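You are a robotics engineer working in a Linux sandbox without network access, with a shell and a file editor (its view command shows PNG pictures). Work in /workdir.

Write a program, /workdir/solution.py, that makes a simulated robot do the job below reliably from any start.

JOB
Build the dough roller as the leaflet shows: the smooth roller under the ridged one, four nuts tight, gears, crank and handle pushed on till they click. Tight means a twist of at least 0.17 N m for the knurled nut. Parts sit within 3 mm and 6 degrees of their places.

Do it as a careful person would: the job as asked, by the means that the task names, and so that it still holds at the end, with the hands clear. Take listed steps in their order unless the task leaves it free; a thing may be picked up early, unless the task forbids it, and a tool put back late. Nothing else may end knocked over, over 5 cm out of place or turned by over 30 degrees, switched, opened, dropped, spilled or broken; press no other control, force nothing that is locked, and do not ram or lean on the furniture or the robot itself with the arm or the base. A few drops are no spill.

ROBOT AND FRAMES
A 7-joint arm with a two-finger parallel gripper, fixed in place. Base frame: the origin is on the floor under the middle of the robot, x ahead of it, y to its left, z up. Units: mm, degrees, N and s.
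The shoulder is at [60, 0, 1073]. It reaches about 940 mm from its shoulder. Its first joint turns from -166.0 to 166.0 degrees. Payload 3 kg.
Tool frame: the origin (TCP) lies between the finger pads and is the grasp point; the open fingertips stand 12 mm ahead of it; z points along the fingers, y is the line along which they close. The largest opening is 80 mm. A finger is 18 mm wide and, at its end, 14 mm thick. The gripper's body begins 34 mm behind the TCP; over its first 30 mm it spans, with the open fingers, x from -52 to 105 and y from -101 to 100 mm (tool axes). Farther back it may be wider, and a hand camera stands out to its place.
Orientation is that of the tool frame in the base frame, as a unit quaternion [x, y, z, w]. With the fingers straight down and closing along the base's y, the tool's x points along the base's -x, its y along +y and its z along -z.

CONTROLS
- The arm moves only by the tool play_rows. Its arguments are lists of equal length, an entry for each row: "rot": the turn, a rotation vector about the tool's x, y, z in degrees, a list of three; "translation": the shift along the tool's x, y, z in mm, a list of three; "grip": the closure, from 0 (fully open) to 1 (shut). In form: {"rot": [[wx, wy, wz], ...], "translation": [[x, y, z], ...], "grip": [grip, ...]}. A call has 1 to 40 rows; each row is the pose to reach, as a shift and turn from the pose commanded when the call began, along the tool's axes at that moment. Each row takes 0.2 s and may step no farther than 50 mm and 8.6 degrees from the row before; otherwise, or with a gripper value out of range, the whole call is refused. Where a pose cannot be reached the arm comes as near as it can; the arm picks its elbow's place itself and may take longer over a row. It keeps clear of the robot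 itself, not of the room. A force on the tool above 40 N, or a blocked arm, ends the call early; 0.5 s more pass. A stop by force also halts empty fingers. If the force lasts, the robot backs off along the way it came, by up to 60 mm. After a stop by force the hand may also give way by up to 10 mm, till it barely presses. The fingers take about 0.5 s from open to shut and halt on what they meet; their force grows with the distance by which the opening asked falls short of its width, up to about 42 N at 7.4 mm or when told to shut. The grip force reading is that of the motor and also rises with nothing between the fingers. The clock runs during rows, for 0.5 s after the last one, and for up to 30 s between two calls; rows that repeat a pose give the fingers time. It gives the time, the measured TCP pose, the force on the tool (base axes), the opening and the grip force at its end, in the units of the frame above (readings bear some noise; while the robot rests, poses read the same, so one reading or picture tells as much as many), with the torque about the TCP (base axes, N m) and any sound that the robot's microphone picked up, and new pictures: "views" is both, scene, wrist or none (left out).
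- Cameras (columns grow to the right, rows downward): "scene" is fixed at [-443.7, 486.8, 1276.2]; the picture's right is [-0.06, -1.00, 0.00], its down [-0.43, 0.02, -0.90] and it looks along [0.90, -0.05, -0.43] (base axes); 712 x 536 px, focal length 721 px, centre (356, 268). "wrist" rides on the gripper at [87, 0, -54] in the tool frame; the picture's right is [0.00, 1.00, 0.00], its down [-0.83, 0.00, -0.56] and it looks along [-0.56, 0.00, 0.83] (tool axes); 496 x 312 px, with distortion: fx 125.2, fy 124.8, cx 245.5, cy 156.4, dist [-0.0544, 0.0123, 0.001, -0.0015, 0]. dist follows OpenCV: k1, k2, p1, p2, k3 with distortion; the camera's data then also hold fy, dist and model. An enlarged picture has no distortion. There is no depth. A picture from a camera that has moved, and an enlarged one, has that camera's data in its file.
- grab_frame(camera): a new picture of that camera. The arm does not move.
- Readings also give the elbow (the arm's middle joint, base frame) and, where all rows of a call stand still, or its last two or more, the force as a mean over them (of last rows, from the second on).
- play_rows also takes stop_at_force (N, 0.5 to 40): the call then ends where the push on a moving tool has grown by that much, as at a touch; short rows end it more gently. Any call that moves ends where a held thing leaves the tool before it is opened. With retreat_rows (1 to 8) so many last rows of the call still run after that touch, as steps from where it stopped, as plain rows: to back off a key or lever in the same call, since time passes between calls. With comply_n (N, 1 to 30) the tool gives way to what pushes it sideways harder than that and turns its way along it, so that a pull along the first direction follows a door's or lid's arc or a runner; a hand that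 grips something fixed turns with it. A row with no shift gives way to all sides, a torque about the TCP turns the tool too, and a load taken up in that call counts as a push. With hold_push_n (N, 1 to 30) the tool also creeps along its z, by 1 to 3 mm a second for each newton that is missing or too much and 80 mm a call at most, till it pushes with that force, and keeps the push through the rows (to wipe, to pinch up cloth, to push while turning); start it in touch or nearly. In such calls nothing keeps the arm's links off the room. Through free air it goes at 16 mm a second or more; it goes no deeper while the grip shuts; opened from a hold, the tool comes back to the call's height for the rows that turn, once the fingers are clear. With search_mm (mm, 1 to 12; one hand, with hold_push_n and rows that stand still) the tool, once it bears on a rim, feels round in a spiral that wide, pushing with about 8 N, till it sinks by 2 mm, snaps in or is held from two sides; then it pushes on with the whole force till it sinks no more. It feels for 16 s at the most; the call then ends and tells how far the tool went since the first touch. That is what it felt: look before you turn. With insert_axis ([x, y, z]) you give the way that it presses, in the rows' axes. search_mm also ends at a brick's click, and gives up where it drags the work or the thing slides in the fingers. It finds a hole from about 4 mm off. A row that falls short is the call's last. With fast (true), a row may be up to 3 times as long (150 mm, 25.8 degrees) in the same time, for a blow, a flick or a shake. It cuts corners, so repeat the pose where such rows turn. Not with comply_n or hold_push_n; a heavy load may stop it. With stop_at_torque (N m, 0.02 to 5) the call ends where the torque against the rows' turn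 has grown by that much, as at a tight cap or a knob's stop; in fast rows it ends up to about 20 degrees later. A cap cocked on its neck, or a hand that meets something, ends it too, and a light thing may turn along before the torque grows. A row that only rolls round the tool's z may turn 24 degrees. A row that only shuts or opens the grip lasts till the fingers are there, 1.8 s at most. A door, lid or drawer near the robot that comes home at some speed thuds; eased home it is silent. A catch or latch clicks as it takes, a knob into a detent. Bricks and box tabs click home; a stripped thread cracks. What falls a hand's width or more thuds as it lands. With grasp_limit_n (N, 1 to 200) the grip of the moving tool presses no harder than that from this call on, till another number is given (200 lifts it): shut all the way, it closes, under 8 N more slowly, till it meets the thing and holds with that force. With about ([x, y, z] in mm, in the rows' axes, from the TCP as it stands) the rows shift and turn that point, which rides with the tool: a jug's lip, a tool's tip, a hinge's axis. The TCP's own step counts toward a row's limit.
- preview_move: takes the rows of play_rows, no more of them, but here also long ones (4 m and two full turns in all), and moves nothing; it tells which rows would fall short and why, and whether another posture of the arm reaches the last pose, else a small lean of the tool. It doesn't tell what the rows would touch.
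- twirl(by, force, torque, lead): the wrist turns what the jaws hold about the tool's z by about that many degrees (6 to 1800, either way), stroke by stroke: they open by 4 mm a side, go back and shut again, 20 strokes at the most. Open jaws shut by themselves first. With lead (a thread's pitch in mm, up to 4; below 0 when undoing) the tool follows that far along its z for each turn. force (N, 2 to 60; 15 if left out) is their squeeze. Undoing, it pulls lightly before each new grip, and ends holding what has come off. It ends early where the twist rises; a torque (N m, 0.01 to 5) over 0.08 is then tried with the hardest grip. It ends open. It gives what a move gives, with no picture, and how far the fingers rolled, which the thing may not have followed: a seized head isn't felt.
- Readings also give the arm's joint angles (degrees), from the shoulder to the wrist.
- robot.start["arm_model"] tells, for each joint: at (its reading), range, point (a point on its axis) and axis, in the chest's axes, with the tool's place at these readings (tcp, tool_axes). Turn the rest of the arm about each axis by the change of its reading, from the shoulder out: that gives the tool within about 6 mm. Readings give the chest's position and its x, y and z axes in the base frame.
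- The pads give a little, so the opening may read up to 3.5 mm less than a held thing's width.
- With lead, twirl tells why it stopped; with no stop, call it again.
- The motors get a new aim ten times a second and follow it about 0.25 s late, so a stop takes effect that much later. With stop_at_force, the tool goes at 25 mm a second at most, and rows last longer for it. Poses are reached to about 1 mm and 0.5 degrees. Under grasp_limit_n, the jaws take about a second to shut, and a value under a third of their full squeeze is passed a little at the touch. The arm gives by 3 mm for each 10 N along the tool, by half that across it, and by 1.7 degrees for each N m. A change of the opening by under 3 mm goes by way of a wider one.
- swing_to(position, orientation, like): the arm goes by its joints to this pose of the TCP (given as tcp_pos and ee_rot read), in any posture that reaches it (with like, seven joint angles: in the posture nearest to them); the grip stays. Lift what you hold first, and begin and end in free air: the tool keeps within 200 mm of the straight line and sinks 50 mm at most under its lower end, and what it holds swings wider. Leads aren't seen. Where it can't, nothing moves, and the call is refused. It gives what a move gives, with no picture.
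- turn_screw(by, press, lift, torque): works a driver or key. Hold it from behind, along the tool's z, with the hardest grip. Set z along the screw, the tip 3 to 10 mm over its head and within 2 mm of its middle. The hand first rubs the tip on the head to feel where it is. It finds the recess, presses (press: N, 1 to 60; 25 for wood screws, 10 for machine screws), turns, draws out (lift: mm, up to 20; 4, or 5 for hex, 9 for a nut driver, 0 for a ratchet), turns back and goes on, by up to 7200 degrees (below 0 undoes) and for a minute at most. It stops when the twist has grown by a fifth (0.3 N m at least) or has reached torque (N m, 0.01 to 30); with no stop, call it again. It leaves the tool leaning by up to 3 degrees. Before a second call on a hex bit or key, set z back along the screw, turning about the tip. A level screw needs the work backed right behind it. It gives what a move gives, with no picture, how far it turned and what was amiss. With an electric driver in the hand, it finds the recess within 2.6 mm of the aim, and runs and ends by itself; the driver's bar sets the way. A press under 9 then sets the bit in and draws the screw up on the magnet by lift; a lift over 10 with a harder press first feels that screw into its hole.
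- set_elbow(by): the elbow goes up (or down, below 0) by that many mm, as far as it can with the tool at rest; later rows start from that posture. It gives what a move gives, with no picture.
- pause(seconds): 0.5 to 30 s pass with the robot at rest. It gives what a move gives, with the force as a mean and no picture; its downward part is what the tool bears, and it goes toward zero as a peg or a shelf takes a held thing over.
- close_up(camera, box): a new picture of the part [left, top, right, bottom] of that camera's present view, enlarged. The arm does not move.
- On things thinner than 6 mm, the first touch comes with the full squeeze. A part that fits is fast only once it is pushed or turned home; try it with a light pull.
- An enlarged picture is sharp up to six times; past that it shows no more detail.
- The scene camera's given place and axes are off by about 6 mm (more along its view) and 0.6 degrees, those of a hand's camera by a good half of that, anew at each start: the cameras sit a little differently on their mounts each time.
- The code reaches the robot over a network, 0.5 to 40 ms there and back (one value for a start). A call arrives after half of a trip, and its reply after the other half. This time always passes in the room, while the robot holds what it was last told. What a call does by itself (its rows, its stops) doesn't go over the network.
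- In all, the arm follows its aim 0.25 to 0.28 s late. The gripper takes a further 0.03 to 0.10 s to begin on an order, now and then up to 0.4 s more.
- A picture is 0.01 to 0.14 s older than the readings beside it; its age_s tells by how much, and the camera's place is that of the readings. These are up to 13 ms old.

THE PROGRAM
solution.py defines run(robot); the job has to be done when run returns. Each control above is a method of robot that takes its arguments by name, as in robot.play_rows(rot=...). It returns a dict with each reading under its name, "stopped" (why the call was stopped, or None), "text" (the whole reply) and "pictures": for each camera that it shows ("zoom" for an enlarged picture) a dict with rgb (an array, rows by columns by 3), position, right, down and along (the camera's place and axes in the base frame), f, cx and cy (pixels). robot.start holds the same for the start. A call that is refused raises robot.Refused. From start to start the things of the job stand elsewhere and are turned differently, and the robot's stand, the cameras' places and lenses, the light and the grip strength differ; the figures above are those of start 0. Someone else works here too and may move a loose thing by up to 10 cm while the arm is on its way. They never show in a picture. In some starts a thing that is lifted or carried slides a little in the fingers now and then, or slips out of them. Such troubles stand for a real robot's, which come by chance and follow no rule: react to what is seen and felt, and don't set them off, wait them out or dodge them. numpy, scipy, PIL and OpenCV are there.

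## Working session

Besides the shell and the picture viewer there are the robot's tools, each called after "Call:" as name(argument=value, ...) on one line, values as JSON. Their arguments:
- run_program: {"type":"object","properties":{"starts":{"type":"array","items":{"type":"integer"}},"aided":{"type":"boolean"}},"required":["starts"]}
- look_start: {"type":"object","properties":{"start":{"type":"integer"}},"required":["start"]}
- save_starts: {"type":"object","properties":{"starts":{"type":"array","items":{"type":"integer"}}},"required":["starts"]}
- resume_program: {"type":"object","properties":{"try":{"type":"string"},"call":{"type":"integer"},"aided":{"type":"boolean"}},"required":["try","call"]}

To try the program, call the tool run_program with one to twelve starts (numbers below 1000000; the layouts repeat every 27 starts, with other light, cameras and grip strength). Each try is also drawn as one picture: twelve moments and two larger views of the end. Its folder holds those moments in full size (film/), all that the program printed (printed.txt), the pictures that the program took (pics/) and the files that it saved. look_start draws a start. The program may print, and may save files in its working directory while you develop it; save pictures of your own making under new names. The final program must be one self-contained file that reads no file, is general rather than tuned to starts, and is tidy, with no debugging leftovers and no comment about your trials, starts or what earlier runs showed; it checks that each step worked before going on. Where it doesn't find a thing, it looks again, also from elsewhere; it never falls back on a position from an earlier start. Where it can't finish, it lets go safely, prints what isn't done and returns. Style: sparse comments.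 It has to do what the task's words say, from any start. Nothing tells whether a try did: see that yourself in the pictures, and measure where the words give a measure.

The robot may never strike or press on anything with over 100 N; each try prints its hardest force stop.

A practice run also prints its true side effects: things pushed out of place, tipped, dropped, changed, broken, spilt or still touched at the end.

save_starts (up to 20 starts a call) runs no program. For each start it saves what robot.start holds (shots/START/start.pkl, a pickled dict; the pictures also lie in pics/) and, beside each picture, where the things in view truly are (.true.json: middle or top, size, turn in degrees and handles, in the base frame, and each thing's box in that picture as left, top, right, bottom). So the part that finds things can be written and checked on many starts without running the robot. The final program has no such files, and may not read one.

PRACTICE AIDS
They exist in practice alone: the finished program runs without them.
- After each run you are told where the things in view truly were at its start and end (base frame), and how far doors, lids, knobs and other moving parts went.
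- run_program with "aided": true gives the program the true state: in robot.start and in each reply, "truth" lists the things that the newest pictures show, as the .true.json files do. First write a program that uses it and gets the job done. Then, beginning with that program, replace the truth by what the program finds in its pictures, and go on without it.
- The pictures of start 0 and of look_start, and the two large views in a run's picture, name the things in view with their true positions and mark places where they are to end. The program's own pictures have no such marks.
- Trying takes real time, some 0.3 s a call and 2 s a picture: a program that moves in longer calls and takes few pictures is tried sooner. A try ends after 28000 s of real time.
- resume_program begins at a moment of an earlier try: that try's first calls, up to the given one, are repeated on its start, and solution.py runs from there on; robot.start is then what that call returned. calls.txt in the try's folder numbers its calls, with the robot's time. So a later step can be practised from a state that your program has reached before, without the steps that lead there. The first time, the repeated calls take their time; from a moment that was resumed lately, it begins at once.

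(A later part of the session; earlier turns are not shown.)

Call:
run_program(starts=[26,27,30,31,32,35,39,40,42,43,73,53])

```text
start 26: the program ran to its end; ended at 2528 s after 1229 calls; force stops 0; side effects: roller grip is still touched; roller crank does not stay where it was left; picture: runs/024_start26/film.png
truly, at the start (base frame, mm): feed block middle [764.0, -315.0, 790.0], turned 41.0 degrees; outlet ramp middle [733.0, -525.0, 777.0], turned 28.0 degrees; tall block middle [731.0, -220.0, 775.0], turned -28.0 degrees; tall block middle [692.0, -142.0, 767.0], turned 72.0 degrees; middle block middle [521.0, -257.0, 773.0], turned 71.0 degrees; middle block middle [612.0, -502.0, 773.0], turned 70.0 degrees; cap block middle [382.0, -470.0, 764.0], turned -50.0 degrees; cap block middle [588.0, -241.0, 764.0], turned 58.0 degrees; smooth roller middle [323.0, -459.0, 774.0], turned 135.0 degrees; ridged roller middle [156.0, -626.0, 774.0], turned 135.0 degrees; guard plate middle [620.0, -351.0, 772.0], turned -135.0 degrees; gear middle [197.0, -728.0, 772.0], turned 135.0 degrees; gear middle [250.0, -781.0, 772.0], turned 135.0 degrees; roller crank middle [172.0, -819.0, 771.0], turned 135.0 degrees; crank handle middle [105.0, -769.0, 767.0], turned 135.0 degrees; knurled nut middle [253.0, -832.0, 759.0], turned -140.0 degrees
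truly, at the end (base frame, mm): feed block middle [467.0, -608.0, 806.0], turned 45.0 degrees; outlet ramp middle [399.0, -539.0, 793.0], turned -134.0 degrees; tall block middle [380.0, -627.0, 795.0], turned 45.0 degrees; middle block middle [380.0, -626.0, 844.0], turned 45.0 degrees; cap block middle [380.0, -628.0, 877.0], turned -135.0 degrees; smooth roller middle [421.0, -586.0, 823.0], turned 135.0 degrees; guard plate middle [432.0, -574.0, 902.0], turned -135.0 degrees; gear middle [367.0, -640.0, 865.0], turned 135.0 degrees; gear middle [365.0, -641.0, 823.0], turned -45.0 degrees; roller crank middle [185.0, -646.0, 818.0], turned -174.0 degrees; crank handle middle [159.0, -632.0, 824.0], turned 1.0 degrees; knurled nut middle [399.0, -646.0, 900.0], turned -172.0 degrees; roller base middle [433.0, -574.0, 829.0], turned -135.0 degrees; dough roller board middle [472.0, -613.0, 757.0], turned -135.0 degrees; leaflet middle [435.0, -887.0, 885.0], turned -135.0 degrees
Stopped: something lies where the crank handle was to be set down. Not done: crank handle.
The hand could not be withdrawn: something lies where the crank handle was to be set down.

start 27: the program ran to its end; ended at 1708 s after 633 calls; force stops 0; side effects: none; picture: runs/024_start27/film.png
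truly, at the start (base frame, mm): feed block middle [287.0, 744.0, 786.0], turned 102.0 degrees; outlet ramp middle [536.0, 643.0, 777.0], turned 120.0 degrees; tall block middle [165.0, 659.0, 767.0], turned 150.0 degrees; tall block middle [508.0, 507.0, 779.0], turned 2.0 degrees; middle block middle [269.0, 475.0, 773.0], turned -119.0 degrees; middle block middle [447.0, 405.0, 773.0], turned -146.0 degrees; cap block middle [449.0, 708.0, 764.0], turned -13.0 degrees; cap block middle [684.0, 268.0, 764.0], turned -15.0 degrees; smooth roller middle [494.0, 288.0, 774.0], turned -135.0 degrees; ridged roller middle [661.0, 121.0, 774.0], turned -135.0 degrees; guard plate middle [387.0, 585.0, 772.0], turned -45.0 degrees; gear middle [764.0, 162.0, 772.0], turned -135.0 degrees; gear middle [817.0, 215.0, 772.0], turned -135.0 degrees; roller crank middle [854.0, 137.0, 771.0], turned -135.0 degrees; crank handle middle [804.0, 70.0, 767.0], turned -135.0 degrees; knurled nut middle [800.0, 241.0, 759.0], turned -139.0 degrees
truly, at the end (base frame, mm): feed block middle [643.0, 431.0, 806.0], turned 135.0 degrees; outlet ramp middle [576.0, 363.0, 793.0], turned -45.0 degrees; tall block middle [557.0, 450.0, 795.0], turned 135.0 degrees; tall block middle [662.0, 344.0, 795.0], turned 135.0 degrees; middle block middle [555.0, 450.0, 844.0], turned -45.0 degrees; middle block middle [661.0, 344.0, 844.0], turned 135.0 degrees; cap block middle [556.0, 450.0, 877.0], turned -45.0 degrees; cap block middle [661.0, 344.0, 877.0], turned -45.0 degrees; smooth roller middle [620.0, 386.0, 823.0], turned -135.0 degrees; ridged roller middle [614.0, 391.0, 865.0], turned -135.0 degrees; guard plate middle [608.0, 397.0, 904.0], turned -45.0 degrees; gear middle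 [763.0, 161.0, 772.0], turned -135.0 degrees; gear middle [816.0, 214.0, 772.0], turned -135.0 degrees; roller crank middle [854.0, 137.0, 771.0], turned -135.0 degrees; crank handle middle [804.0, 70.0, 767.0], turned -135.0 degrees; knurled nut middle [800.0, 241.0, 759.0], turned -139.0 degrees
Stopped: a nut did not get tight. Not done: knurled nut, knurled nut, gear, gear, roller crank, crank handle.

start 30: the program ran to its end; ended at 1960 s after 877 calls; force stops 0; side effects: none; picture: runs/024_start30/film.png
truly, at the start (base frame, mm): feed block middle [297.0, 754.0, 790.0], turned -31.0 degrees; outlet ramp middle [419.0, 693.0, 777.0], turned 57.0 degrees; tall block middle [68.0, 515.0, 779.0], turned 28.0 degrees; tall block middle [269.0, 404.0, 779.0], turned 148.0 degrees; middle block middle [222.0, 723.0, 773.0], turned -152.0 degrees; middle block middle [106.0, 688.0, 769.0], turned 48.0 degrees; cap block middle [383.0, 535.0, 764.0], turned 2.0 degrees; cap block middle [202.0, 491.0, 764.0], turned -19.0 degrees; smooth roller middle [352.0, 287.0, 774.0], turned -135.0 degrees; ridged roller middle [520.0, 120.0, 774.0], turned -135.0 degrees; guard plate middle [245.0, 585.0, 772.0], turned -45.0 degrees; gear middle [622.0, 161.0, 772.0], turned -135.0 degrees; gear middle [675.0, 214.0, 772.0], turned -135.0 degrees; roller crank middle [713.0, 137.0, 771.0], turned -135.0 degrees; crank handle middle [662.0, 69.0, 767.0], turned -135.0 degrees; knurled nut middle [498.0, 535.0, 759.0], turned -169.0 degrees
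truly, at the end (base frame, mm): feed block middle [502.0, 430.0, 806.0], turned 136.0 degrees; outlet ramp middle [435.0, 363.0, 793.0], turned -45.0 degrees; tall block middle [520.0, 344.0, 795.0], turned -45.0 degrees; tall block middle [416.0, 450.0, 795.0], turned 135.0 degrees; middle block middle [521.0, 344.0, 844.0], turned -45.0 degrees; middle block middle [415.0, 451.0, 844.0], turned 135.0 degrees; cap block middle [521.0, 344.0, 877.0], turned -45.0 degrees; cap block middle [415.0, 451.0, 877.0], turned -45.0 degrees; smooth roller middle [479.0, 387.0, 823.0], turned -135.0 degrees; ridged roller middle [473.0, 393.0, 865.0], turned -135.0 degrees; guard plate middle [468.0, 397.0, 902.0], turned -46.0 degrees; gear middle [534.0, 331.0, 823.0], turned 45.0 degrees; gear middle [534.0, 331.0, 865.0], turned 45.0 degrees; roller crank middle [540.0, 296.0, 817.0], turned -135.0 degrees; crank handle middle [535.0, 267.0, 811.0], turned 45.0 degrees; knurled nut middle [540.0, 363.0, 900.0], turned 171.0 degrees

start 31: the program ran to its end; ended at 1734 s after 679 calls; force stops 0; side effects: none; picture: runs/024_start31/film.png
truly, at the start (base frame, mm): feed block middle [496.0, 637.0, 790.0], turned 103.0 degrees; outlet ramp middle [402.0, 722.0, 777.0], turned -44.0 degrees; tall block middle [121.0, 666.0, 767.0], turned 33.0 degrees; tall block middle [253.0, 460.0, 779.0], turned 36.0 degrees; middle block middle [155.0, 586.0, 773.0], turned -15.0 degrees; middle block middle [316.0, 769.0, 773.0], turned -47.0 degrees; cap block middle [204.0, 667.0, 764.0], turned -90.0 degrees; cap block middle [493.0, 277.0, 764.0], turned 45.0 degrees; smooth roller middle [423.0, 288.0, 774.0], turned -135.0 degrees; ridged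 roller middle [590.0, 121.0, 774.0], turned -135.0 degrees; guard plate middle [316.0, 585.0, 772.0], turned -45.0 degrees; gear middle [693.0, 162.0, 772.0], turned -135.0 degrees; gear middle [746.0, 215.0, 772.0], turned -135.0 degrees; roller crank middle [784.0, 137.0, 771.0], turned -135.0 degrees; crank handle middle [733.0, 70.0, 767.0], turned -135.0 degrees; knurled nut middle [535.0, 106.0, 759.0], turned -120.0 degrees
truly, at the end (base frame, mm): feed block middle [573.0, 430.0, 806.0], turned 135.0 degrees; outlet ramp middle [505.0, 364.0, 793.0], turned -45.0 degrees; tall block middle [592.0, 344.0, 795.0], turned 135.0 degrees; tall block middle [487.0, 451.0, 795.0], turned -45.0 degrees; middle block middle [591.0, 344.0, 844.0], turned -45.0 degrees; middle block middle [486.0, 451.0, 844.0], turned -45.0 degrees; cap block middle [486.0, 451.0, 877.0], turned -45.0 degrees; cap block middle [591.0, 344.0, 877.0], turned 135.0 degrees; smooth roller middle [550.0, 387.0, 823.0], turned -135.0 degrees; ridged roller middle [543.0, 393.0, 865.0], turned -135.0 degrees; guard plate middle [539.0, 397.0, 902.0], turned -46.0 degrees; gear middle [605.0, 331.0, 823.0], turned 45.0 degrees; gear middle [604.0, 331.0, 865.0], turned -135.0 degrees; roller crank middle [614.0, 300.0, 808.0], turned -135.0 degrees; crank handle middle [614.0, 275.0, 791.0], turned 45.0 degrees; knurled nut middle [467.0, 431.0, 900.0], turned -154.0 degrees

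start 32: the program ran to its end; ended at 1954 s after 910 calls; force stops 0; side effects: none; picture: runs/024_start32/film.png
truly, at the start (base frame, mm): feed block middle [682.0, 333.0, 783.0], turned -18.0 degrees; outlet ramp middle [814.0, -40.0, 777.0], turned 143.0 degrees; tall block middle [508.0, 146.0, 779.0], turned -20.0 degrees; tall block middle [582.0, 315.0, 775.0], turned 20.0 degrees; middle block middle [623.0, 0.0, 773.0], turned 127.0 degrees; middle block middle [748.0, 115.0, 773.0], turned -85.0 degrees; cap block middle [539.0, 15.0, 764.0], turned -116.0 degrees; cap block middle [737.0, 220.0, 764.0], turned -163.0 degrees; smooth roller middle [502.0, -146.0, 774.0], turned 180.0 degrees; ridged roller middle [502.0, -382.0, 774.0], turned 180.0 degrees; guard plate middle [637.0, 140.0, 772.0], turned -90.0 degrees; gear middle [604.0, -426.0, 772.0], turned -180.0 degrees; gear middle [679.0, -426.0, 772.0], turned -180.0 degrees; roller crank middle [651.0, -508.0, 771.0], turned -180.0 degrees; crank handle middle [567.0, -520.0, 767.0], turned 180.0 degrees; knurled nut middle [617.0, -291.0, 759.0], turned 105.0 degrees
truly, at the end (base frame, mm): feed block middle [709.0, -149.0, 806.0], turned -91.0 degrees; outlet ramp middle [614.0, -150.0, 793.0], turned -90.0 degrees; tall block middle [662.0, -225.0, 795.0], turned -90.0 degrees; tall block middle [662.0, -75.0, 795.0], turned -90.0 degrees; middle block middle [662.0, -225.0, 844.0], turned 89.0 degrees; middle block middle [662.0, -74.0, 844.0], turned -90.0 degrees; cap block middle [662.0, -74.0, 877.0], turned -90.0 degrees; cap block middle [661.0, -225.0, 877.0], turned -90.0 degrees; smooth roller middle [662.0, -165.0, 823.0], turned 0.0 degrees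; ridged roller middle [662.0, -156.0, 865.0], turned 180.0 degrees; guard plate middle [662.0, -149.0, 902.0], turned -90.0 degrees; gear middle [662.0, -243.0, 823.0], turned 0.0 degrees; gear middle [662.0, -243.0, 865.0], turned 0.0 degrees; roller crank middle [649.0, -272.0, 806.0], turned 180.0 degrees; crank handle middle [635.0, -289.0, 785.0], turned 0.0 degrees; knurled nut middle [635.0, -75.0, 900.0], turned 70.0 degrees

start 35: the program ran to its end; ended at 1830 s after 807 calls; force stops 0; side effects: none; picture: runs/024_start35/film.png
truly, at the start (base frame, mm): feed block middle [663.0, 240.0, 790.0], turned 88.0 degrees; outlet ramp middle [737.0, 18.0, 777.0], turned 102.0 degrees; tall block middle [762.0, 207.0, 779.0], turned -22.0 degrees; tall block middle [405.0, 336.0, 748.0], turned 174.0 degrees; middle block middle [454.0, 139.0, 773.0], turned -73.0 degrees; middle block middle [505.0, 323.0, 748.0], turned -68.0 degrees; cap block middle [479.0, 234.0, 764.0], turned 152.0 degrees; cap block middle [409.0, 59.0, 764.0], turned -163.0 degrees; smooth roller middle [452.0, -146.0, 774.0], turned 180.0 degrees; ridged roller middle [452.0, -382.0, 774.0], turned 180.0 degrees; guard plate middle [587.0, 140.0, 772.0], turned -90.0 degrees; gear middle [554.0, -426.0, 772.0], turned -180.0 degrees; gear middle [629.0, -426.0, 772.0], turned -180.0 degrees; roller crank middle [601.0, -507.0, 771.0], turned -180.0 degrees; crank handle middle [517.0, -520.0, 767.0], turned 180.0 degrees; knurled nut middle [510.0, -588.0, 759.0], turned 6.0 degrees
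truly, at the end (base frame, mm): feed block middle [659.0, -151.0, 806.0], turned 91.0 degrees; outlet ramp middle [563.0, -151.0, 793.0], turned -90.0 degrees; tall block middle [610.0, -76.0, 795.0], turned -90.0 degrees; tall block middle [612.0, -225.0, 795.0], turned 90.0 degrees; middle block middle [610.0, -76.0, 844.0], turned -90.0 degrees; middle block middle [611.0, -226.0, 844.0], turned -90.0 degrees; cap block middle [610.0, -75.0, 877.0], turned 90.0 degrees; cap block middle [612.0, -226.0, 877.0], turned -90.0 degrees; smooth roller middle [611.0, -166.0, 823.0], turned -180.0 degrees; ridged roller middle [611.0, -157.0, 865.0], turned 1.0 degrees; guard plate middle [611.0, -151.0, 902.0], turned -89.0 degrees; gear middle [612.0, -244.0, 823.0], turned 1.0 degrees; gear middle [612.0, -245.0, 865.0], turned -179.0 degrees; roller crank middle [598.0, -273.0, 808.0], turned -180.0 degrees; crank handle middle [580.0, -290.0, 789.0], turned 1.0 degrees; knurled nut middle [639.0, -225.0, 900.0], turned -29.0 degrees

start 39: the program ran to its end; ended at 1816 s after 777 calls; force stops 0; side effects: none; picture: runs/024_start39/film.png
truly, at the start (base frame, mm): feed block middle [386.0, 720.0, 790.0], turned -57.0 degrees; outlet ramp middle [578.0, 702.0, 777.0], turned 174.0 degrees; tall block middle [194.0, 659.0, 767.0], turned -135.0 degrees; tall block middle [287.0, 653.0, 779.0], turned 130.0 degrees; middle block middle [235.0, 535.0, 773.0], turned 12.0 degrees; middle block middle [236.0, 709.0, 761.0], turned 35.0 degrees; cap block middle [372.0, 396.0, 764.0], turned -94.0 degrees; cap block middle [443.0, 441.0, 764.0], turned 168.0 degrees; smooth roller middle [494.0, 287.0, 774.0], turned -135.0 degrees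; ridged roller middle [661.0, 120.0, 774.0], turned -135.0 degrees; guard plate middle [387.0, 585.0, 772.0], turned -45.0 degrees; gear middle [764.0, 161.0, 772.0], turned -135.0 degrees; gear middle [817.0, 214.0, 772.0], turned -135.0 degrees; roller crank middle [855.0, 137.0, 771.0], turned -135.0 degrees; crank handle middle [804.0, 69.0, 767.0], turned -135.0 degrees; knurled nut middle [727.0, 245.0, 759.0], turned -55.0 degrees
truly, at the end (base frame, mm): feed block middle [644.0, 431.0, 806.0], turned -45.0 degrees; outlet ramp middle [576.0, 364.0, 793.0], turned -45.0 degrees; tall block middle [662.0, 344.0, 795.0], turned 135.0 degrees; tall block middle [557.0, 450.0, 795.0], turned 135.0 degrees; middle block middle [557.0, 450.0, 844.0], turned -46.0 degrees; middle block middle [663.0, 344.0, 844.0], turned -45.0 degrees; cap block middle [556.0, 450.0, 877.0], turned -45.0 degrees; cap block middle [663.0, 344.0, 877.0], turned 135.0 degrees; smooth roller middle [620.0, 387.0, 823.0], turned -135.0 degrees; ridged roller middle [614.0, 393.0, 865.0], turned -135.0 degrees; guard plate middle [609.0, 398.0, 902.0], turned -46.0 degrees; gear middle [675.0, 331.0, 823.0], turned 45.0 degrees; gear middle [676.0, 331.0, 865.0], turned -135.0 degrees; roller crank middle [686.0, 300.0, 807.0], turned -135.0 degrees; crank handle middle [686.0, 276.0, 789.0], turned 45.0 degrees; knurled nut middle [643.0, 325.0, 900.0], turned -102.0 degrees

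start 40: the program ran to its end; ended at 1935 s after 1055 calls; force stops 0; side effects: none; picture: runs/024_start40/film.png
truly, at the start (base frame, mm): feed block middle [333.0, 764.0, 790.0], turned 127.0 degrees; outlet ramp middle [503.0, 564.0, 777.0], turned 97.0 degrees; tall block middle [109.0, 523.0, 779.0], turned -44.0 degrees; tall block middle [167.0, 492.0, 779.0], turned -4.0 degrees; middle block middle [127.0, 634.0, 761.0], turned -31.0 degrees; middle block middle [254.0, 414.0, 773.0], turned 150.0 degrees; cap block middle [369.0, 566.0, 764.0], turned -120.0 degrees; cap block middle [571.0, 218.0, 764.0], turned -32.0 degrees; smooth roller middle [388.0, 252.0, 774.0], turned -135.0 degrees; ridged roller middle [555.0, 85.0, 774.0], turned -135.0 degrees; guard plate middle [281.0, 550.0, 772.0], turned -45.0 degrees; gear middle [658.0, 126.0, 772.0], turned -135.0 degrees; gear middle [711.0, 179.0, 772.0], turned -135.0 degrees; roller crank middle [748.0, 102.0, 771.0], turned -135.0 degrees; crank handle middle [698.0, 34.0, 767.0], turned -135.0 degrees; knurled nut middle [691.0, 314.0, 759.0], turned 37.0 degrees
truly, at the end (base frame, mm): feed block middle [537.0, 396.0, 806.0], turned -46.0 degrees; outlet ramp middle [470.0, 328.0, 793.0], turned -45.0 degrees; tall block middle [556.0, 309.0, 795.0], turned -45.0 degrees; tall block middle [451.0, 415.0, 795.0], turned 135.0 degrees; middle block middle [556.0, 309.0, 844.0], turned -45.0 degrees; middle block middle [450.0, 415.0, 844.0], turned 135.0 degrees; cap block middle [451.0, 415.0, 877.0], turned -45.0 degrees; cap block middle [556.0, 308.0, 877.0], turned -45.0 degrees; smooth roller middle [514.0, 351.0, 823.0], turned -135.0 degrees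; ridged roller middle [509.0, 356.0, 865.0], turned -135.0 degrees; guard plate middle [504.0, 362.0, 902.0], turned -45.0 degrees; gear middle [657.0, 126.0, 772.0], turned -135.0 degrees; gear middle [711.0, 179.0, 772.0], turned -135.0 degrees; roller crank middle [748.0, 102.0, 771.0], turned -135.0 degrees; crank handle middle [698.0, 34.0, 767.0], turned -135.0 degrees; knurled nut middle [469.0, 434.0, 900.0], turned 40.0 degrees
Stopped: the knurled nut was not found. Not done: knurled nut, gear, gear, roller crank, crank handle.

start 42: the program ran to its end; ended at 2109 s after 978 calls; force stops 0; side effects: none; picture: runs/024_start42/film.png
truly, at the start (base frame, mm): feed block middle [230.0, 676.0, 786.0], turned 86.0 degrees; outlet ramp middle [450.0, 481.0, 777.0], turned -1.0 degrees; tall block middle [215.0, 405.0, 779.0], turned -41.0 degrees; tall block middle [153.0, 443.0, 779.0], turned -45.0 degrees; middle block middle [327.0, 333.0, 773.0], turned 42.0 degrees; middle block middle [257.0, 321.0, 773.0], turned 89.0 degrees; cap block middle [143.0, 618.0, 752.0], turned 38.0 degrees; cap block middle [90.0, 569.0, 752.0], turned -88.0 degrees; smooth roller middle [388.0, 181.0, 774.0], turned -135.0 degrees; ridged roller middle [555.0, 14.0, 774.0], turned -135.0 degrees; guard plate middle [281.0, 479.0, 772.0], turned -45.0 degrees; gear middle [658.0, 55.0, 772.0], turned -135.0 degrees; gear middle [711.0, 108.0, 772.0], turned -135.0 degrees; roller crank middle [748.0, 31.0, 771.0], turned -135.0 degrees; crank handle middle [698.0, -37.0, 767.0], turned -135.0 degrees; knurled nut middle [569.0, 67.0, 759.0], turned 51.0 degrees
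truly, at the end (base frame, mm): feed block middle [538.0, 325.0, 806.0], turned 135.0 degrees; outlet ramp middle [468.0, 258.0, 793.0], turned -45.0 degrees; tall block middle [556.0, 239.0, 795.0], turned -45.0 degrees; tall block middle [450.0, 344.0, 795.0], turned -45.0 degrees; middle block middle [556.0, 238.0, 844.0], turned -45.0 degrees; middle block middle [450.0, 344.0, 844.0], turned 135.0 degrees; cap block middle [557.0, 239.0, 877.0], turned -45.0 degrees; cap block middle [450.0, 345.0, 877.0], turned -45.0 degrees; smooth roller middle [514.0, 281.0, 823.0], turned 45.0 degrees; ridged roller middle [508.0, 287.0, 865.0], turned -135.0 degrees; guard plate middle [502.0, 292.0, 902.0], turned -45.0 degrees; gear middle [570.0, 225.0, 823.0], turned 45.0 degrees; gear middle [570.0, 225.0, 865.0], turned -135.0 degrees; roller crank middle [594.0, 209.0, 802.0], turned 45.0 degrees; crank handle middle [610.0, 201.0, 778.0], turned 45.0 degrees; knurled nut middle [469.0, 364.0, 900.0], turned 19.0 degrees

start 43: the program ran to its end; ended at 1602 s after 636 calls; force stops 0; side effects: none; picture: runs/024_start43/film.png
truly, at the start (base frame, mm): feed block middle [631.0, 100.0, 790.0], turned -9.0 degrees; outlet ramp middle [787.0, 165.0, 777.0], turned -126.0 degrees; tall block middle [538.0, 418.0, 767.0], turned -87.0 degrees; tall block middle [449.0, 438.0, 767.0], turned -158.0 degrees; middle block middle [657.0, 368.0, 773.0], turned 88.0 degrees; middle block middle [491.0, 313.0, 773.0], turned -144.0 degrees; cap block middle [472.0, 155.0, 764.0], turned -90.0 degrees; cap block middle [501.0, 106.0, 764.0], turned -107.0 degrees; smooth roller middle [452.0, -46.0, 774.0], turned 180.0 degrees; ridged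 roller middle [452.0, -282.0, 774.0], turned 180.0 degrees; guard plate middle [587.0, 240.0, 772.0], turned -90.0 degrees; gear middle [554.0, -326.0, 772.0], turned 180.0 degrees; gear middle [629.0, -326.0, 772.0], turned 180.0 degrees; roller crank middle [601.0, -408.0, 771.0], turned 180.0 degrees; crank handle middle [517.0, -420.0, 767.0], turned 180.0 degrees; knurled nut middle [646.0, -212.0, 759.0], turned 59.0 degrees
truly, at the end (base frame, mm): feed block middle [660.0, -51.0, 806.0], turned -90.0 degrees; outlet ramp middle [564.0, -50.0, 793.0], turned -90.0 degrees; tall block middle [612.0, 25.0, 795.0], turned -90.0 degrees; tall block middle [613.0, -126.0, 795.0], turned -90.0 degrees; middle block middle [611.0, 25.0, 844.0], turned 90.0 degrees; middle block middle [612.0, -125.0, 844.0], turned -90.0 degrees; cap block middle [612.0, 24.0, 877.0], turned -90.0 degrees; cap block middle [612.0, -126.0, 877.0], turned -90.0 degrees; smooth roller middle [612.0, -67.0, 823.0], turned 0.0 degrees; ridged roller middle [612.0, -57.0, 865.0], turned -180.0 degrees; guard plate middle [612.0, -51.0, 902.0], turned -90.0 degrees; gear middle [612.0, -146.0, 823.0], turned -180.0 degrees; gear middle [612.0, -144.0, 865.0], turned -180.0 degrees; roller crank middle [600.0, -174.0, 806.0], turned -180.0 degrees; crank handle middle [586.0, -191.0, 785.0], turned 0.0 degrees; knurled nut middle [585.0, 25.0, 900.0], turned 34.0 degrees

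start 73: the program ran to its end; ended at 2751 s after 1559 calls; force stops 0; side effects: none; picture: runs/024_start73/film.png
truly, at the start (base frame, mm): feed block middle [169.0, 815.0, 762.0], turned 15.0 degrees; outlet ramp middle [200.0, 538.0, 777.0], turned 164.0 degrees; tall block middle [133.0, 659.0, 779.0], turned 65.0 degrees; tall block middle [71.0, 697.0, 767.0], turned -25.0 degrees; middle block middle [278.0, 414.0, 773.0], turned 116.0 degrees; middle block middle [89.0, 604.0, 773.0], turned -93.0 degrees; cap block middle [526.0, 576.0, 764.0], turned -173.0 degrees; cap block middle [342.0, 732.0, 764.0], turned 52.0 degrees; smooth roller middle [388.0, 323.0, 774.0], turned -135.0 degrees; ridged roller middle [555.0, 156.0, 774.0], turned -135.0 degrees; guard plate middle [281.0, 620.0, 772.0], turned -45.0 degrees; gear middle [658.0, 197.0, 772.0], turned -135.0 degrees; gear middle [711.0, 250.0, 772.0], turned -135.0 degrees; roller crank middle [748.0, 172.0, 771.0], turned -135.0 degrees; crank handle middle [698.0, 105.0, 767.0], turned -135.0 degrees; knurled nut middle [566.0, 248.0, 759.0], turned 103.0 degrees
truly, at the end (base frame, mm): feed block middle [537.0, 467.0, 806.0], turned 135.0 degrees; outlet ramp middle [469.0, 398.0, 793.0], turned -45.0 degrees; tall block middle [451.0, 485.0, 795.0], turned -45.0 degrees; tall block middle [556.0, 379.0, 795.0], turned -45.0 degrees; middle block middle [450.0, 485.0, 844.0], turned 135.0 degrees; middle block middle [555.0, 379.0, 844.0], turned -45.0 degrees; cap block middle [556.0, 379.0, 877.0], turned 135.0 degrees; cap block middle [450.0, 485.0, 877.0], turned 135.0 degrees; smooth roller middle [514.0, 421.0, 823.0], turned -135.0 degrees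; guard plate middle [504.0, 432.0, 902.0], turned -46.0 degrees; gear middle [569.0, 366.0, 823.0], turned 45.0 degrees; gear middle [569.0, 366.0, 865.0], turned -135.0 degrees; roller crank middle [575.0, 331.0, 816.0], turned -135.0 degrees; crank handle middle [570.0, 302.0, 808.0], turned 45.0 degrees; knurled nut middle [431.0, 466.0, 900.0], turned 89.0 degrees; knurled nut middle [537.0, 360.0, 900.0], turned -98.0 degrees

start 53: the program ran to its end; ended at 2683 s after 1484 calls; force stops 0; side effects: none; picture: runs/024_start53/film.png
truly, at the start (base frame, mm): feed block middle [764.0, -315.0, 790.0], turned 41.0 degrees; outlet ramp middle [733.0, -525.0, 777.0], turned 28.0 degrees; tall block middle [731.0, -219.0, 775.0], turned -28.0 degrees; tall block middle [692.0, -142.0, 767.0], turned 72.0 degrees; middle block middle [521.0, -257.0, 773.0], turned 71.0 degrees; middle block middle [612.0, -502.0, 773.0], turned 70.0 degrees; cap block middle [382.0, -469.0, 764.0], turned -50.0 degrees; cap block middle [588.0, -241.0, 764.0], turned 58.0 degrees; smooth roller middle [323.0, -458.0, 774.0], turned 135.0 degrees; ridged roller middle [156.0, -626.0, 774.0], turned 135.0 degrees; guard plate middle [620.0, -351.0, 772.0], turned -135.0 degrees; gear middle [197.0, -728.0, 772.0], turned 135.0 degrees; gear middle [250.0, -781.0, 772.0], turned 135.0 degrees; roller crank middle [172.0, -819.0, 771.0], turned 135.0 degrees; crank handle middle [105.0, -769.0, 767.0], turned 135.0 degrees; knurled nut middle [253.0, -832.0, 759.0], turned -140.0 degrees
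truly, at the end (base frame, mm): feed block middle [485.0, -606.0, 806.0], turned 54.0 degrees; outlet ramp middle [409.0, -547.0, 793.0], turned -127.0 degrees; tall block middle [402.0, -636.0, 795.0], turned 52.0 degrees; tall block middle [492.0, -517.0, 795.0], turned 53.0 degrees; middle block middle [403.0, -636.0, 844.0], turned 53.0 degrees; middle block middle [492.0, -516.0, 844.0], turned 54.0 degrees; cap block middle [493.0, -516.0, 877.0], turned 53.0 degrees; cap block middle [402.0, -636.0, 877.0], turned -127.0 degrees; smooth roller middle [438.0, -589.0, 823.0], turned 143.0 degrees; ridged roller middle [444.0, -581.0, 865.0], turned 143.0 degrees; guard plate middle [447.0, -576.0, 902.0], turned -127.0 degrees; gear middle [391.0, -652.0, 823.0], turned -37.0 degrees; gear middle [391.0, -651.0, 865.0], turned 143.0 degrees; roller crank middle [362.0, -665.0, 808.0], turned 143.0 degrees; crank handle middle [337.0, -668.0, 791.0], turned -36.0 degrees; knurled nut middle [424.0, -653.0, 900.0], turned -126.0 degrees
```

```bash
cd /workdir/dev; wc -l src/*.py; ls /workdir/runs | tail -30; cat L
```

```text
    88 src/a_geom.py
   141 src/b_shape.py
   167 src/c_parts.py
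   164 src/d_view.py
   236 src/e_search.py
   242 src/f_arm.py
   109 src/g_survey.py
   278 src/h_world.py
   301 src/i_plan.py
   337 src/j_job.py
   383 src/k_build.py
  2446 total
021_start1
021_start3
021_start33
021_start7
022_start1
022_start3
022_start33
022_start7
023_start1
023_start20
023_start21
023_start22
023_start23
023_start24
023_start25
023_start26
023_start29
023_start33
024_start26
024_start27
024_start30
024_start31
024_start32
024_start35
024_start39
024_start40
024_start42
024_start43
024_start53
024_start73
#!/bin/bash
# usage: L run [from-pattern]
cat /workdir/runs/$1*/log.txt | sed -E 's/  +/ /g; s/\[ /[/g; s/ \]/]/g; s/stopped in row [0-9]+: the force on the tool changed.*/TOUCH/; s/stopped in row [0-9]+: the force on the tool passed.*/FORCE40/' | cut -c1-${W:-190}
```

```bash
cd /workdir/dev; cat src/k_build.py
```

```text
# ---------------------------------------------------------------- putting together

TIGHT, PITCH, THREAD, NUT_HOLD = 0.17, 1.0, 5.3, 8.5
PATIENCE = 1000.0
AXLES = np.array([-ROD_X * X, ROD_X * X])


def roller_lies(T):
    """The smooth roller in its notches, with axles beside them, or with an end of the drum on a block."""
    beside = [(0, 0, 0), (0, -6.5, 5), (0, 6.5, 5)]
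    ends = AXLES + [*itertools.product(beside, beside), ((3, 0, 0), (3, 0, 19)), ((-3, 0, 19), (-3, 0, 7))]
    return [T @ pose((a + b) / 2, align(X, b - a)) for a, b in ends]


class Builder(Handler):
    def measure_base(self, place):
        """The shift of the work near place, as seen from here; None if it is not where it was thought to be."""
        world = self.world
        view = self.photograph([place + [90 * a, 70 * b, -30] for a, b in SIGNS] + [place + 30 * Z], BASE, *world.fixed())
        fit = fit_pose([view], world.work(), world.base, (1, 1, 0.4, 0.02, 0.02, 0.4), pose(place), reaches=(2, 1.5, 1, 0.7))
        note('base now', fit.share, fit.count, fit.x[[0, 1, 2, 5]], fit.sigma[[0, 1, 2, 5]])  # dev
        show(view, world.work(), fit.T)  # dev
        if fit.count < 50:
            return np.eye(4)
        if fit.share > 0.55 and norm(fit.x[:2]) < 2.2 and abs(fit.x[5]) < 1.0:
            return fit.T @ inv(world.base)

    def relocate_base(self):
        """Measures the base anew from two sides, looking past whatever is held."""
        world, work = self.world, self.world.work()

        def pictures(margin):
            T = look_pose(apply(world.base, (0, 0, 60)), tool_axes(90, 10 * X), 300)
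            for side in sorted((-240, 240), key=lambda x: abs(T[0, 3] + x - self.arm.T[0, 3])):
                self.go(self.arm.within_reach(shifted(T, side * X)))
                yield self.photograph(around(work, world.base, margin), BASE, *world.fixed())

        def best(views, starts, tries):
            return max((fit_pose(views, work, T, (6, 6, 0.2, 0.02, 0.02, 3), reaches=(6, 4, 3, 2, 1.5, 1, 0.7), tries=tries, good=0.7)
                        for T in starts), key=lambda f: f.share * min(f.count, 300))

        views = list(pictures(20))
        fit = best(views, [world.base], 12)
        if fit.share < 0.6:
            views = list(pictures(120))
            kind = Kind('base', 1, work, 'green', ((-95, -70, PLATE), (-62, -45, PLATE)), [(Z, PLATE, 360)], [])
            x, y = apply(world.base, kind.paint.mean(0))[:2]
            found = search(views, kind, grid((x - 160, x + 160), (y - 160, y + 160)), kind.rests, [0])
            fit = best(views, [world.base] + [pose((*T[:2, 3], 0), turn(Z, heading(T[:3, 0]))) for T in found], 0)
        note('relocate', fit.share, fit.count, fit.T[:3, 3], heading(fit.T[:3, 0]))  # dev
        show(views[-1], work, fit.T)  # dev
        if fit.share < 0.5:
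            raise Trouble('the base is not where it was')
        world.move_base(pose((*fit.T[:2, 3], 0), turn(Z, heading(fit.T[:3, 0]))))

    def look_from_side(self):
        self.go(self.arm.within_reach(look_pose(apply(self.world.base, (115, 0, LOWER)), tool_axes(180), 190)))

    def measure_crank(self, anywhere):
        """Follows the crank, which turns freely on its axle, and tells how it has moved."""
        crank, handles = self.world.built(CRANK)[0], self.world.built(HANDLE)
        view = self.photograph(around(crank.shape, crank.T, 55 if anywhere else 12), crank, *handles)
        work = joined([(t.shape, inv(crank.T) @ t.T) for t in [crank] + handles])
        starts = [crank.T @ S for S in (spins(X, 6) if anywhere else [np.eye(4)])]
        fits = [fit_pose([view], work, T, (1.5, 0.6, 0.6, 3, 0.3, 0.3), T, reaches=(3, 2, 1.5, 1, 0.7)) for T in starts]
        fit = max(fits, key=lambda f: f.share * f.count ** 0.5)
        note('crank now', fit.share, fit.count, fit.x, fit.T[:3, 3], np.degrees(np.arctan2(fit.T[2, 1], fit.T[1, 1])))  # dev
        show(view, work, fit.T)  # dev
        D = fit.T @ inv(crank.T) if fit.share > 0.55 and fit.count > 25 else np.eye(4)
        for thing in [crank] + handles:
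            thing.put(D @ thing.T)
        return D

    def seat_of(self, kind, seat):
        return seat.on(self.world.built(CRANK)[0].T if kind is HANDLE else self.world.base)

    def left(self, goal, way):
        return (self.arm.T[:3, 3] - goal[:3, 3]) @ way

    def astray(self, goal, way):
        return norm(np.cross(self.arm.T[:3, 3] - goal[:3, 3], way))

    def wiggle(self, way, degrees):
        """Rocks the held part about its way while it bears on what stops it."""
        arm = self.arm
        centre = (arm.T @ inv(self.G))[:3, 3]
        rows = [pose(centre - 2 * way, turn(way, degrees * k)) @ pose(-centre) @ arm.T for k in np.sin(np.arange(17) * np.pi / 8)]
        arm.play(rows)

    def line_up(self, seat, goal):
        for d in (seat.mouth + 10, seat.mouth + 3):
            self.arm.move(shifted(goal, d * seat.way), 4, stop_at_force=6)
        note('  before', self.arm.T[:3, 3] - goal[:3, 3], self.arm.off(goal)[1], self.arm.stopped)  # dev
        self.check_hold()

    def advance(self, seat, goal, short, near):
        """Brings the held part along the seat's way till it is within near of its stop; false if it will not go."""
        arm, way, kind = self.arm, seat.way, self.held.kind
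        end, remedies = short or -3, 0
        arm.move(shifted(goal, max(end, seat.mouth - 20) * way), 4, stop_at_force=6)
        for _ in range(10):
            note('  at', arm.T[:3, 3] - goal[:3, 3], arm.off(goal)[1], arm.force, tail(arm))  # dev
            before = self.left(goal, way)
            if arm.clicked() or self.slipped() and before < seat.mouth - 4:
                return True
            self.check_hold()
            if self.astray(goal, way) > 4 or before < short - 7:
                return False
            if before < short + near:
                return True
            arm.shift((end - before) * way, 5, stop_at_force=12, comply_n=2)
            if before - self.left(goal, way) < 1.5 and self.left(goal, way) > short + near and not arm.clicked():
                remedies += 1
                note('  remedy', remedies, arm.T[:3, 3] - goal[:3, 3], arm.force)  # dev
                if remedies > 3:
                    break
                if remedies == 2:
                    self.wiggle(way, 9 if kind is GEAR else 0.8)
                else:
                    arm.push(-way, 8, search_mm=2.5)
        return self.left(goal, way) < short + 2.5

    def lower(self, seat, goal, short):
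        """Lowers the held part; one that has to fall the last bit is first aimed well."""
        if not self.advance(seat, goal, short, 1.3 if self.held.kind is GUARD else 2.5):
            return False
        for _ in range(6 if self.held.kind is SMOOTH else 0):
            if self.astray(goal, Z) > 0.7:
                self.arm.move(shifted(goal, (short - 2) * Z), stop_at_force=6)
                note('  aim', self.arm.T[:3, 3] - goal[:3, 3], self.arm.force)  # dev
        self.check_hold()
        return True

    def start_nut(self, goal):
        """Sets the held nut on its thread; false if it stays on the rod's end or slides past."""
        arm = self.arm
        arm.move(shifted(goal, 1.5 * Z), 1.3, stop_at_force=4)
        note('  nut at', arm.T[:3, 3] - goal[:3, 3], arm.force, self.G[:3, 3], tail(arm))  # dev
        for _ in range(2):
            self.check_hold()
            if self.left(goal, Z) > THREAD + 2:
                arm.push(-Z, 5, search_mm=2.5)
                note('  nut searched', arm.T[:3, 3] - goal[:3, 3], arm.force, tail(arm))  # dev
        self.check_hold()
        return abs(self.left(goal, Z) - THREAD) < 2 and self.astray(goal, Z) < 4

    def nut_rise(self, nut):
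        """How far the nut stands above its place."""
        view = self.photograph(around(nut.shape, shifted(nut.T, 4 * Z), 18), nut)
        fit = max((fit_pose([view], nut.shape, shifted(nut.T, rise * Z), (1, 1, 2, 1, 1, 1), reaches=(3, 2, 1.5, 1, 0.7))
                   for rise in range(0, 14, 3)), key=lambda f: f.share)
        note('  nut seen', fit.share, fit.T[:3, 3], fit.T[:3, 3] - self.arm.T[:3, 3])  # dev
        show(view, nut.shape, fit.T)  # dev
        if fit.share < 0.45:
            self.arm.grip(34)
            self.arm.shift(50 * Z, 15)
            self.lose(nut, nut.middle, 'did not stay on its rod')
        return max(fit.T[2, 3] - nut.T[2, 3] + 0.7, 0.0)

    def cinch(self, degrees):
        """Turns the nut with the hardest grip till the pads ride up its ribs; tells the twist that it bears, and the squeeze."""
        arm, twists, widths, borne = self.arm, [], [], 0.0
        arm.roll(min(-12 - degrees - arm.q[6], 0))
        arm.grip(0)
        arm.roll(degrees, 3)
        squeeze = arm.squeeze
        while borne < TIGHT + 0.02 and len(widths) < 20:
            arm.roll(3)
            twists.append(arm.twist(4))
            widths.append(arm.width)
            borne = max(borne, np.convolve(twists[-5:], (0.5, 0.5)).max() * (arm.width > min(widths) + 0.6))
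        note('  cinch', borne, squeeze, arm.q[6], np.array(twists), np.array(widths))  # dev
        arm.grip(34)
        return borne, squeeze

    def bears_twist(self):
        """Weak jaws give their full twist only while they turn, so they turn on well past the stop and are asked for less at rest."""
        if self.cinch(48)[0] > TIGHT + 0.02:
            return True
        borne, squeeze = self.cinch(105)
        return borne > min(TIGHT + 0.02, 0.0048 * max(squeeze, 18))

    def tighten(self, nut):
        """Turns the nut down its thread till it bears on the guard; one that only spins is lifted off again."""
        arm = self.arm
        if norm(arm.T[:3, 3] - nut.middle) > 25:
            arm.aim_opening(34)
            self.go(pose(nut.middle + 45 * Z, tool_axes(heading(nut.middle - arm.kinematics.shoulder))))
            arm.move(pose(nut.middle + (self.nut_rise(nut) + NUT_HOLD) * Z, arm.T[:3, :3]), 4, stop_at_force=6)
        for calls in range(5):
            arm.take(arm.robot.twirl(by=1800, lead=PITCH, torque=TIGHT))
            note('  twirl', arm.T[:3, 3] - nut.middle, arm.force, arm.width, arm.q[6], tail(arm))  # dev
            arm.aim_opening(34)
            twisted, rise = 'torque asked' in arm.text, self.nut_rise(nut)
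            arm.shift((nut.middle[2] + rise + NUT_HOLD - arm.T[2, 3]) * Z, stop_at_force=6)
            nut.tight = rise < 2.5 and (twisted or calls > 2) and self.bears_twist()
            if nut.tight:
                probe(self, nut)  # dev
                return arm.shift(50 * Z, 15)
        arm.grip(0)
        G, span = centred(inv(shifted(nut.T, rise * Z)) @ arm.T), arm.width
        if arm.shift(25 * Z, 2, stop_at_force=8):
            nut.built, self.held, self.G, self.span = False, nut, G, span
        else:
            arm.grip(34)
        arm.shift(40 * Z, 15)
        raise Trouble('a nut did not get tight')

    def click_on(self, seat, goal):
        arm, way = self.arm, seat.way
        entered = self.advance(seat, goal, 0, 4)
        for force in (8, 12, 16):
            if entered and not arm.clicked() and not self.slipped():
                arm.shift(-(self.left(goal, way) + 8) * way, 1.5, stop_at_force=max(force - arm.force @ way, 3))
                note('  push', force, arm.T[:3, 3] - goal[:3, 3], arm.force, arm.width, tail(arm))  # dev
        if arm.clicked():
            # Strain left in the arm could pull the part off as the fingers open.
            note('  strained', arm.T[:3, 3] - goal[:3, 3], arm.force, arm.reply['moment'])  # dev
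            arm.play([arm.T] * 4, comply_n=1)
            note('  eased', arm.T[:3, 3] - goal[:3, 3], arm.force, arm.reply['moment'], tail(arm))  # dev
        return arm.clicked() or entered and self.slipped()

    def install(self, kind, step):
        """Takes the held part to its seat and puts it in."""
        arm, thing, failures, relocated = self.arm, self.held, 0, False
        for _ in range(7):
            if kind is HANDLE:
                self.look_from_side()
                self.measure_crank(True)
            seat = self.seat_of(kind, step)
            choice = self.planner.as_held(thing, seat, self.G, self.span)
            if not choice or failures == 3:
                break
            note('fit', desc(choice))  # dev
            self.go(shifted(choice.tool, seat.run * seat.way))
            self.measure_hold()
            D = self.measure_crank(False) if kind is HANDLE else self.measure_base(choice.T[:3, 3])
            if D is None and not relocated:
                self.relocate_base()
                relocated = True
                continue
            T = choice.T if D is None else D @ choice.T
            goal = T @ self.G
            if not alike(goal, choice.tool):
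                continue
            self.line_up(seat, goal)
            arm.heard = ''
            if kind is NUT:
                done = self.start_nut(goal)
            elif seat.way[2] < 0.5:
                done = self.click_on(seat, goal)
            else:
                goal = spoil(kind, goal)  # dev
                done = self.lower(seat, goal, choice.short)
            if done:
                thing.put(min(self.seat_of(kind, step).poses, key=lambda P: norm(P - T)))
                thing.built, self.held = True, None
                if kind is not NUT:
                    arm.grip(choice.opening)
                    note('released', arm.width, arm.force, tail(arm))  # dev
                    arm.shift(max(50, seat.run - self.left(goal, seat.way)) * seat.way, 15)
                    thing.tight = arm.clicked()
                return
            slid = kind is NUT and self.left(goal, Z) < THREAD - 2
            arm.shift((seat.run - self.left(goal, seat.way)) * seat.way, 5, comply_n=2)
            self.check_hold()
            failures += 1
            if slid and failures > 1:
                # A nut that slides past the thread is taken to be upside down.
                self.G, thing.surety = kind.twin @ self.G, SURE
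                break
            if failures == 2:
                self.relocate_base()
                relocated = True
        self.set_down()
        raise Trouble('the %s did not go into its place' % kind.name)

    def roll_home(self, roller, T, home):
        """Rolls the smooth roller from T toward its notches; false if it lies in them."""
        offsets = apply(inv(home) @ T, AXLES) - AXLES
        end = np.argmax(np.abs(offsets[:, 1]) + offsets[:, 2])
        _, y, z = offsets[end]
        if abs(y) < 3.5 and z < 9:
            return False
        outward = np.sign(y) * Y if abs(y) > 3.5 else unit(AXLES[end])
        way = -18 * home[:3, :3] @ outward
        self.stroke(roller, apply(T, 0.55 * AXLES[end]) + 20 * Z - way / 2, way)
        return True

    def look_onto(self, thing, seat):
        if seat.way[2] < 0.5:
            self.look_from_side()
        else:
            self.go(self.arm.within_reach(look_pose(thing.middle, tool_axes(180 if thing.kind is SMOOTH else 90), 200)))

    def inspect(self, thing, step):
        """Checks in a picture that the part stayed in its place."""
        kind = thing.kind
        seat = self.seat_of(kind, step)
        unlatched = seat.way[2] < 0.5 and not thing.tight
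        if seat.way[2] < 0.5 or norm(self.arm.T[:3, 3] - thing.middle) > 170:
            self.look_onto(thing, seat)
        if self.measure_base(thing.middle) is None:
            self.relocate_base()
            self.look_onto(thing, seat)
        if kind in (CRANK, HANDLE):
            self.measure_crank(True)
        view = self.photograph(around(thing.shape, thing.T, 20), thing)
        fit = fit_pose([view], thing.shape, thing.T, (2, 2, 2, 2, 2, 2), tries=20, good=0.75)
        if kind is SMOOTH:
            lies = [fit_pose([view], thing.shape, T, (2, 1, 1, 1, 0.5, 0.5), reaches=(3, 2, 1.5, 1, 0.7)) for T in roller_lies(thing.T)]
            fit = max([fit] + lies, key=lambda f: f.share)
        if fit.share < 0.6:
            others = [fit_pose([view], thing.shape, shifted(thing.T, d * seat.way), (2, 2, 2, 2, 2, 2)) for d in np.arange(4, seat.run, 4)]
            fit = max([fit] + [f for f in others if (f.share > 0.75 or unlatched) and f.count > 40], key=lambda f: f.share)
        paint = colour_score([view], kind.colour, apply(fit.T, kind.paint)[None])[0]
        note('placed', kind.name, fit.share, fit.count, paint, fit.T[:3, 3] - thing.T[:3, 3], fit.x[3:], fit.T[:3, 3])  # dev
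        show(view, thing.shape, fit.T)  # dev
        if fit.share < 0.35 and paint < 0.4 and fit.count > 25:
            self.lose(thing, thing.middle, 'did not stay in its place')
        if kind is SMOOTH and fit.share > 0.6 and self.roll_home(thing, fit.T, self.seat_of(kind, step).poses[0]):
            raise Trouble('the smooth roller does not lie in its notches')
        if kind is RIDGED:
            fit.T, thing.surety = right_way_round([view], kind, fit.T, thing.surety)
        awry = norm(fit.T[:3, 3] - thing.T[:3, 3]) > 5 or norm(rotvec(inv(fit.T) @ thing.T)) > 6
        if fit.share > 0.75 and awry or unlatched:
            thing.built, thing.way, thing.examined = False, seat.way, seat.way[2] < 0.5
            thing.put(fit.T)
            raise Trouble('the %s does not sit in its place' % kind.name)
        if fit.share > 0.55 and kind in (SMOOTH, RIDGED, GEAR):
            thing.put(shifted(thing.T, np.clip((fit.T[:3, 3] - thing.T[:3, 3]) @ thing.T[:3, 0], -2, 2) * thing.T[:3, 0]))

    def occupant(self, kind, step):
        place = self.seat_of(kind, step).poses[0][:3, 3]
        return next((t for t in self.world.built(kind) if norm(t.T[:3, 3] - place) < 15), None)

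    def complete(self, steps):
        """Does what is left of the first of these steps."""
        kind, step = steps[0]
        if self.held and self.held.kind is not kind:
            self.set_down()
        if not self.occupant(kind, step):
            if not self.held:
                self.clear_site(steps)
                self.fetch(kind, self.seat_of(kind, step))
            self.install(kind, step)
        thing = self.occupant(kind, step)
        if kind is NUT and not thing.tight:
            self.tighten(thing)
        self.inspect(thing, step)

    def persist(self, action, *arguments, attempts=8):
        began = self.arm.time
        for left in reversed(range(attempts)):
            try:
                return action(*arguments)
            except (Trouble, self.arm.robot.Refused) as trouble:
                note('TROUBLE', trouble)  # dev
                if not left or self.arm.time > began + PATIENCE:
                    raise

    def withdraw(self):
        if self.held:
            self.set_down()
        self.go(self.arm.over(self.arm.T, 320))


def run(robot):
    builder, steps = Builder(robot), leaflet()
    steps = dev_steps(steps)  # dev
    try:
        builder.persist(calibrate, builder.arm, attempts=3)
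        builder.persist(builder.take_stock, attempts=2)
        while steps:
            note('STEP', steps[0][0].name)  # dev
            builder.persist(builder.complete, steps)
            steps.pop(0)
    except (Trouble, robot.Refused) as trouble:
        print('Stopped: %s. Not done: %s.' % (trouble, ', '.join(kind.name for kind, _ in steps)))
    try:
        builder.persist(builder.withdraw, attempts=3)
    except (Trouble, robot.Refused) as trouble:
        print('The hand could not be withdrawn: %s.' % trouble)
```

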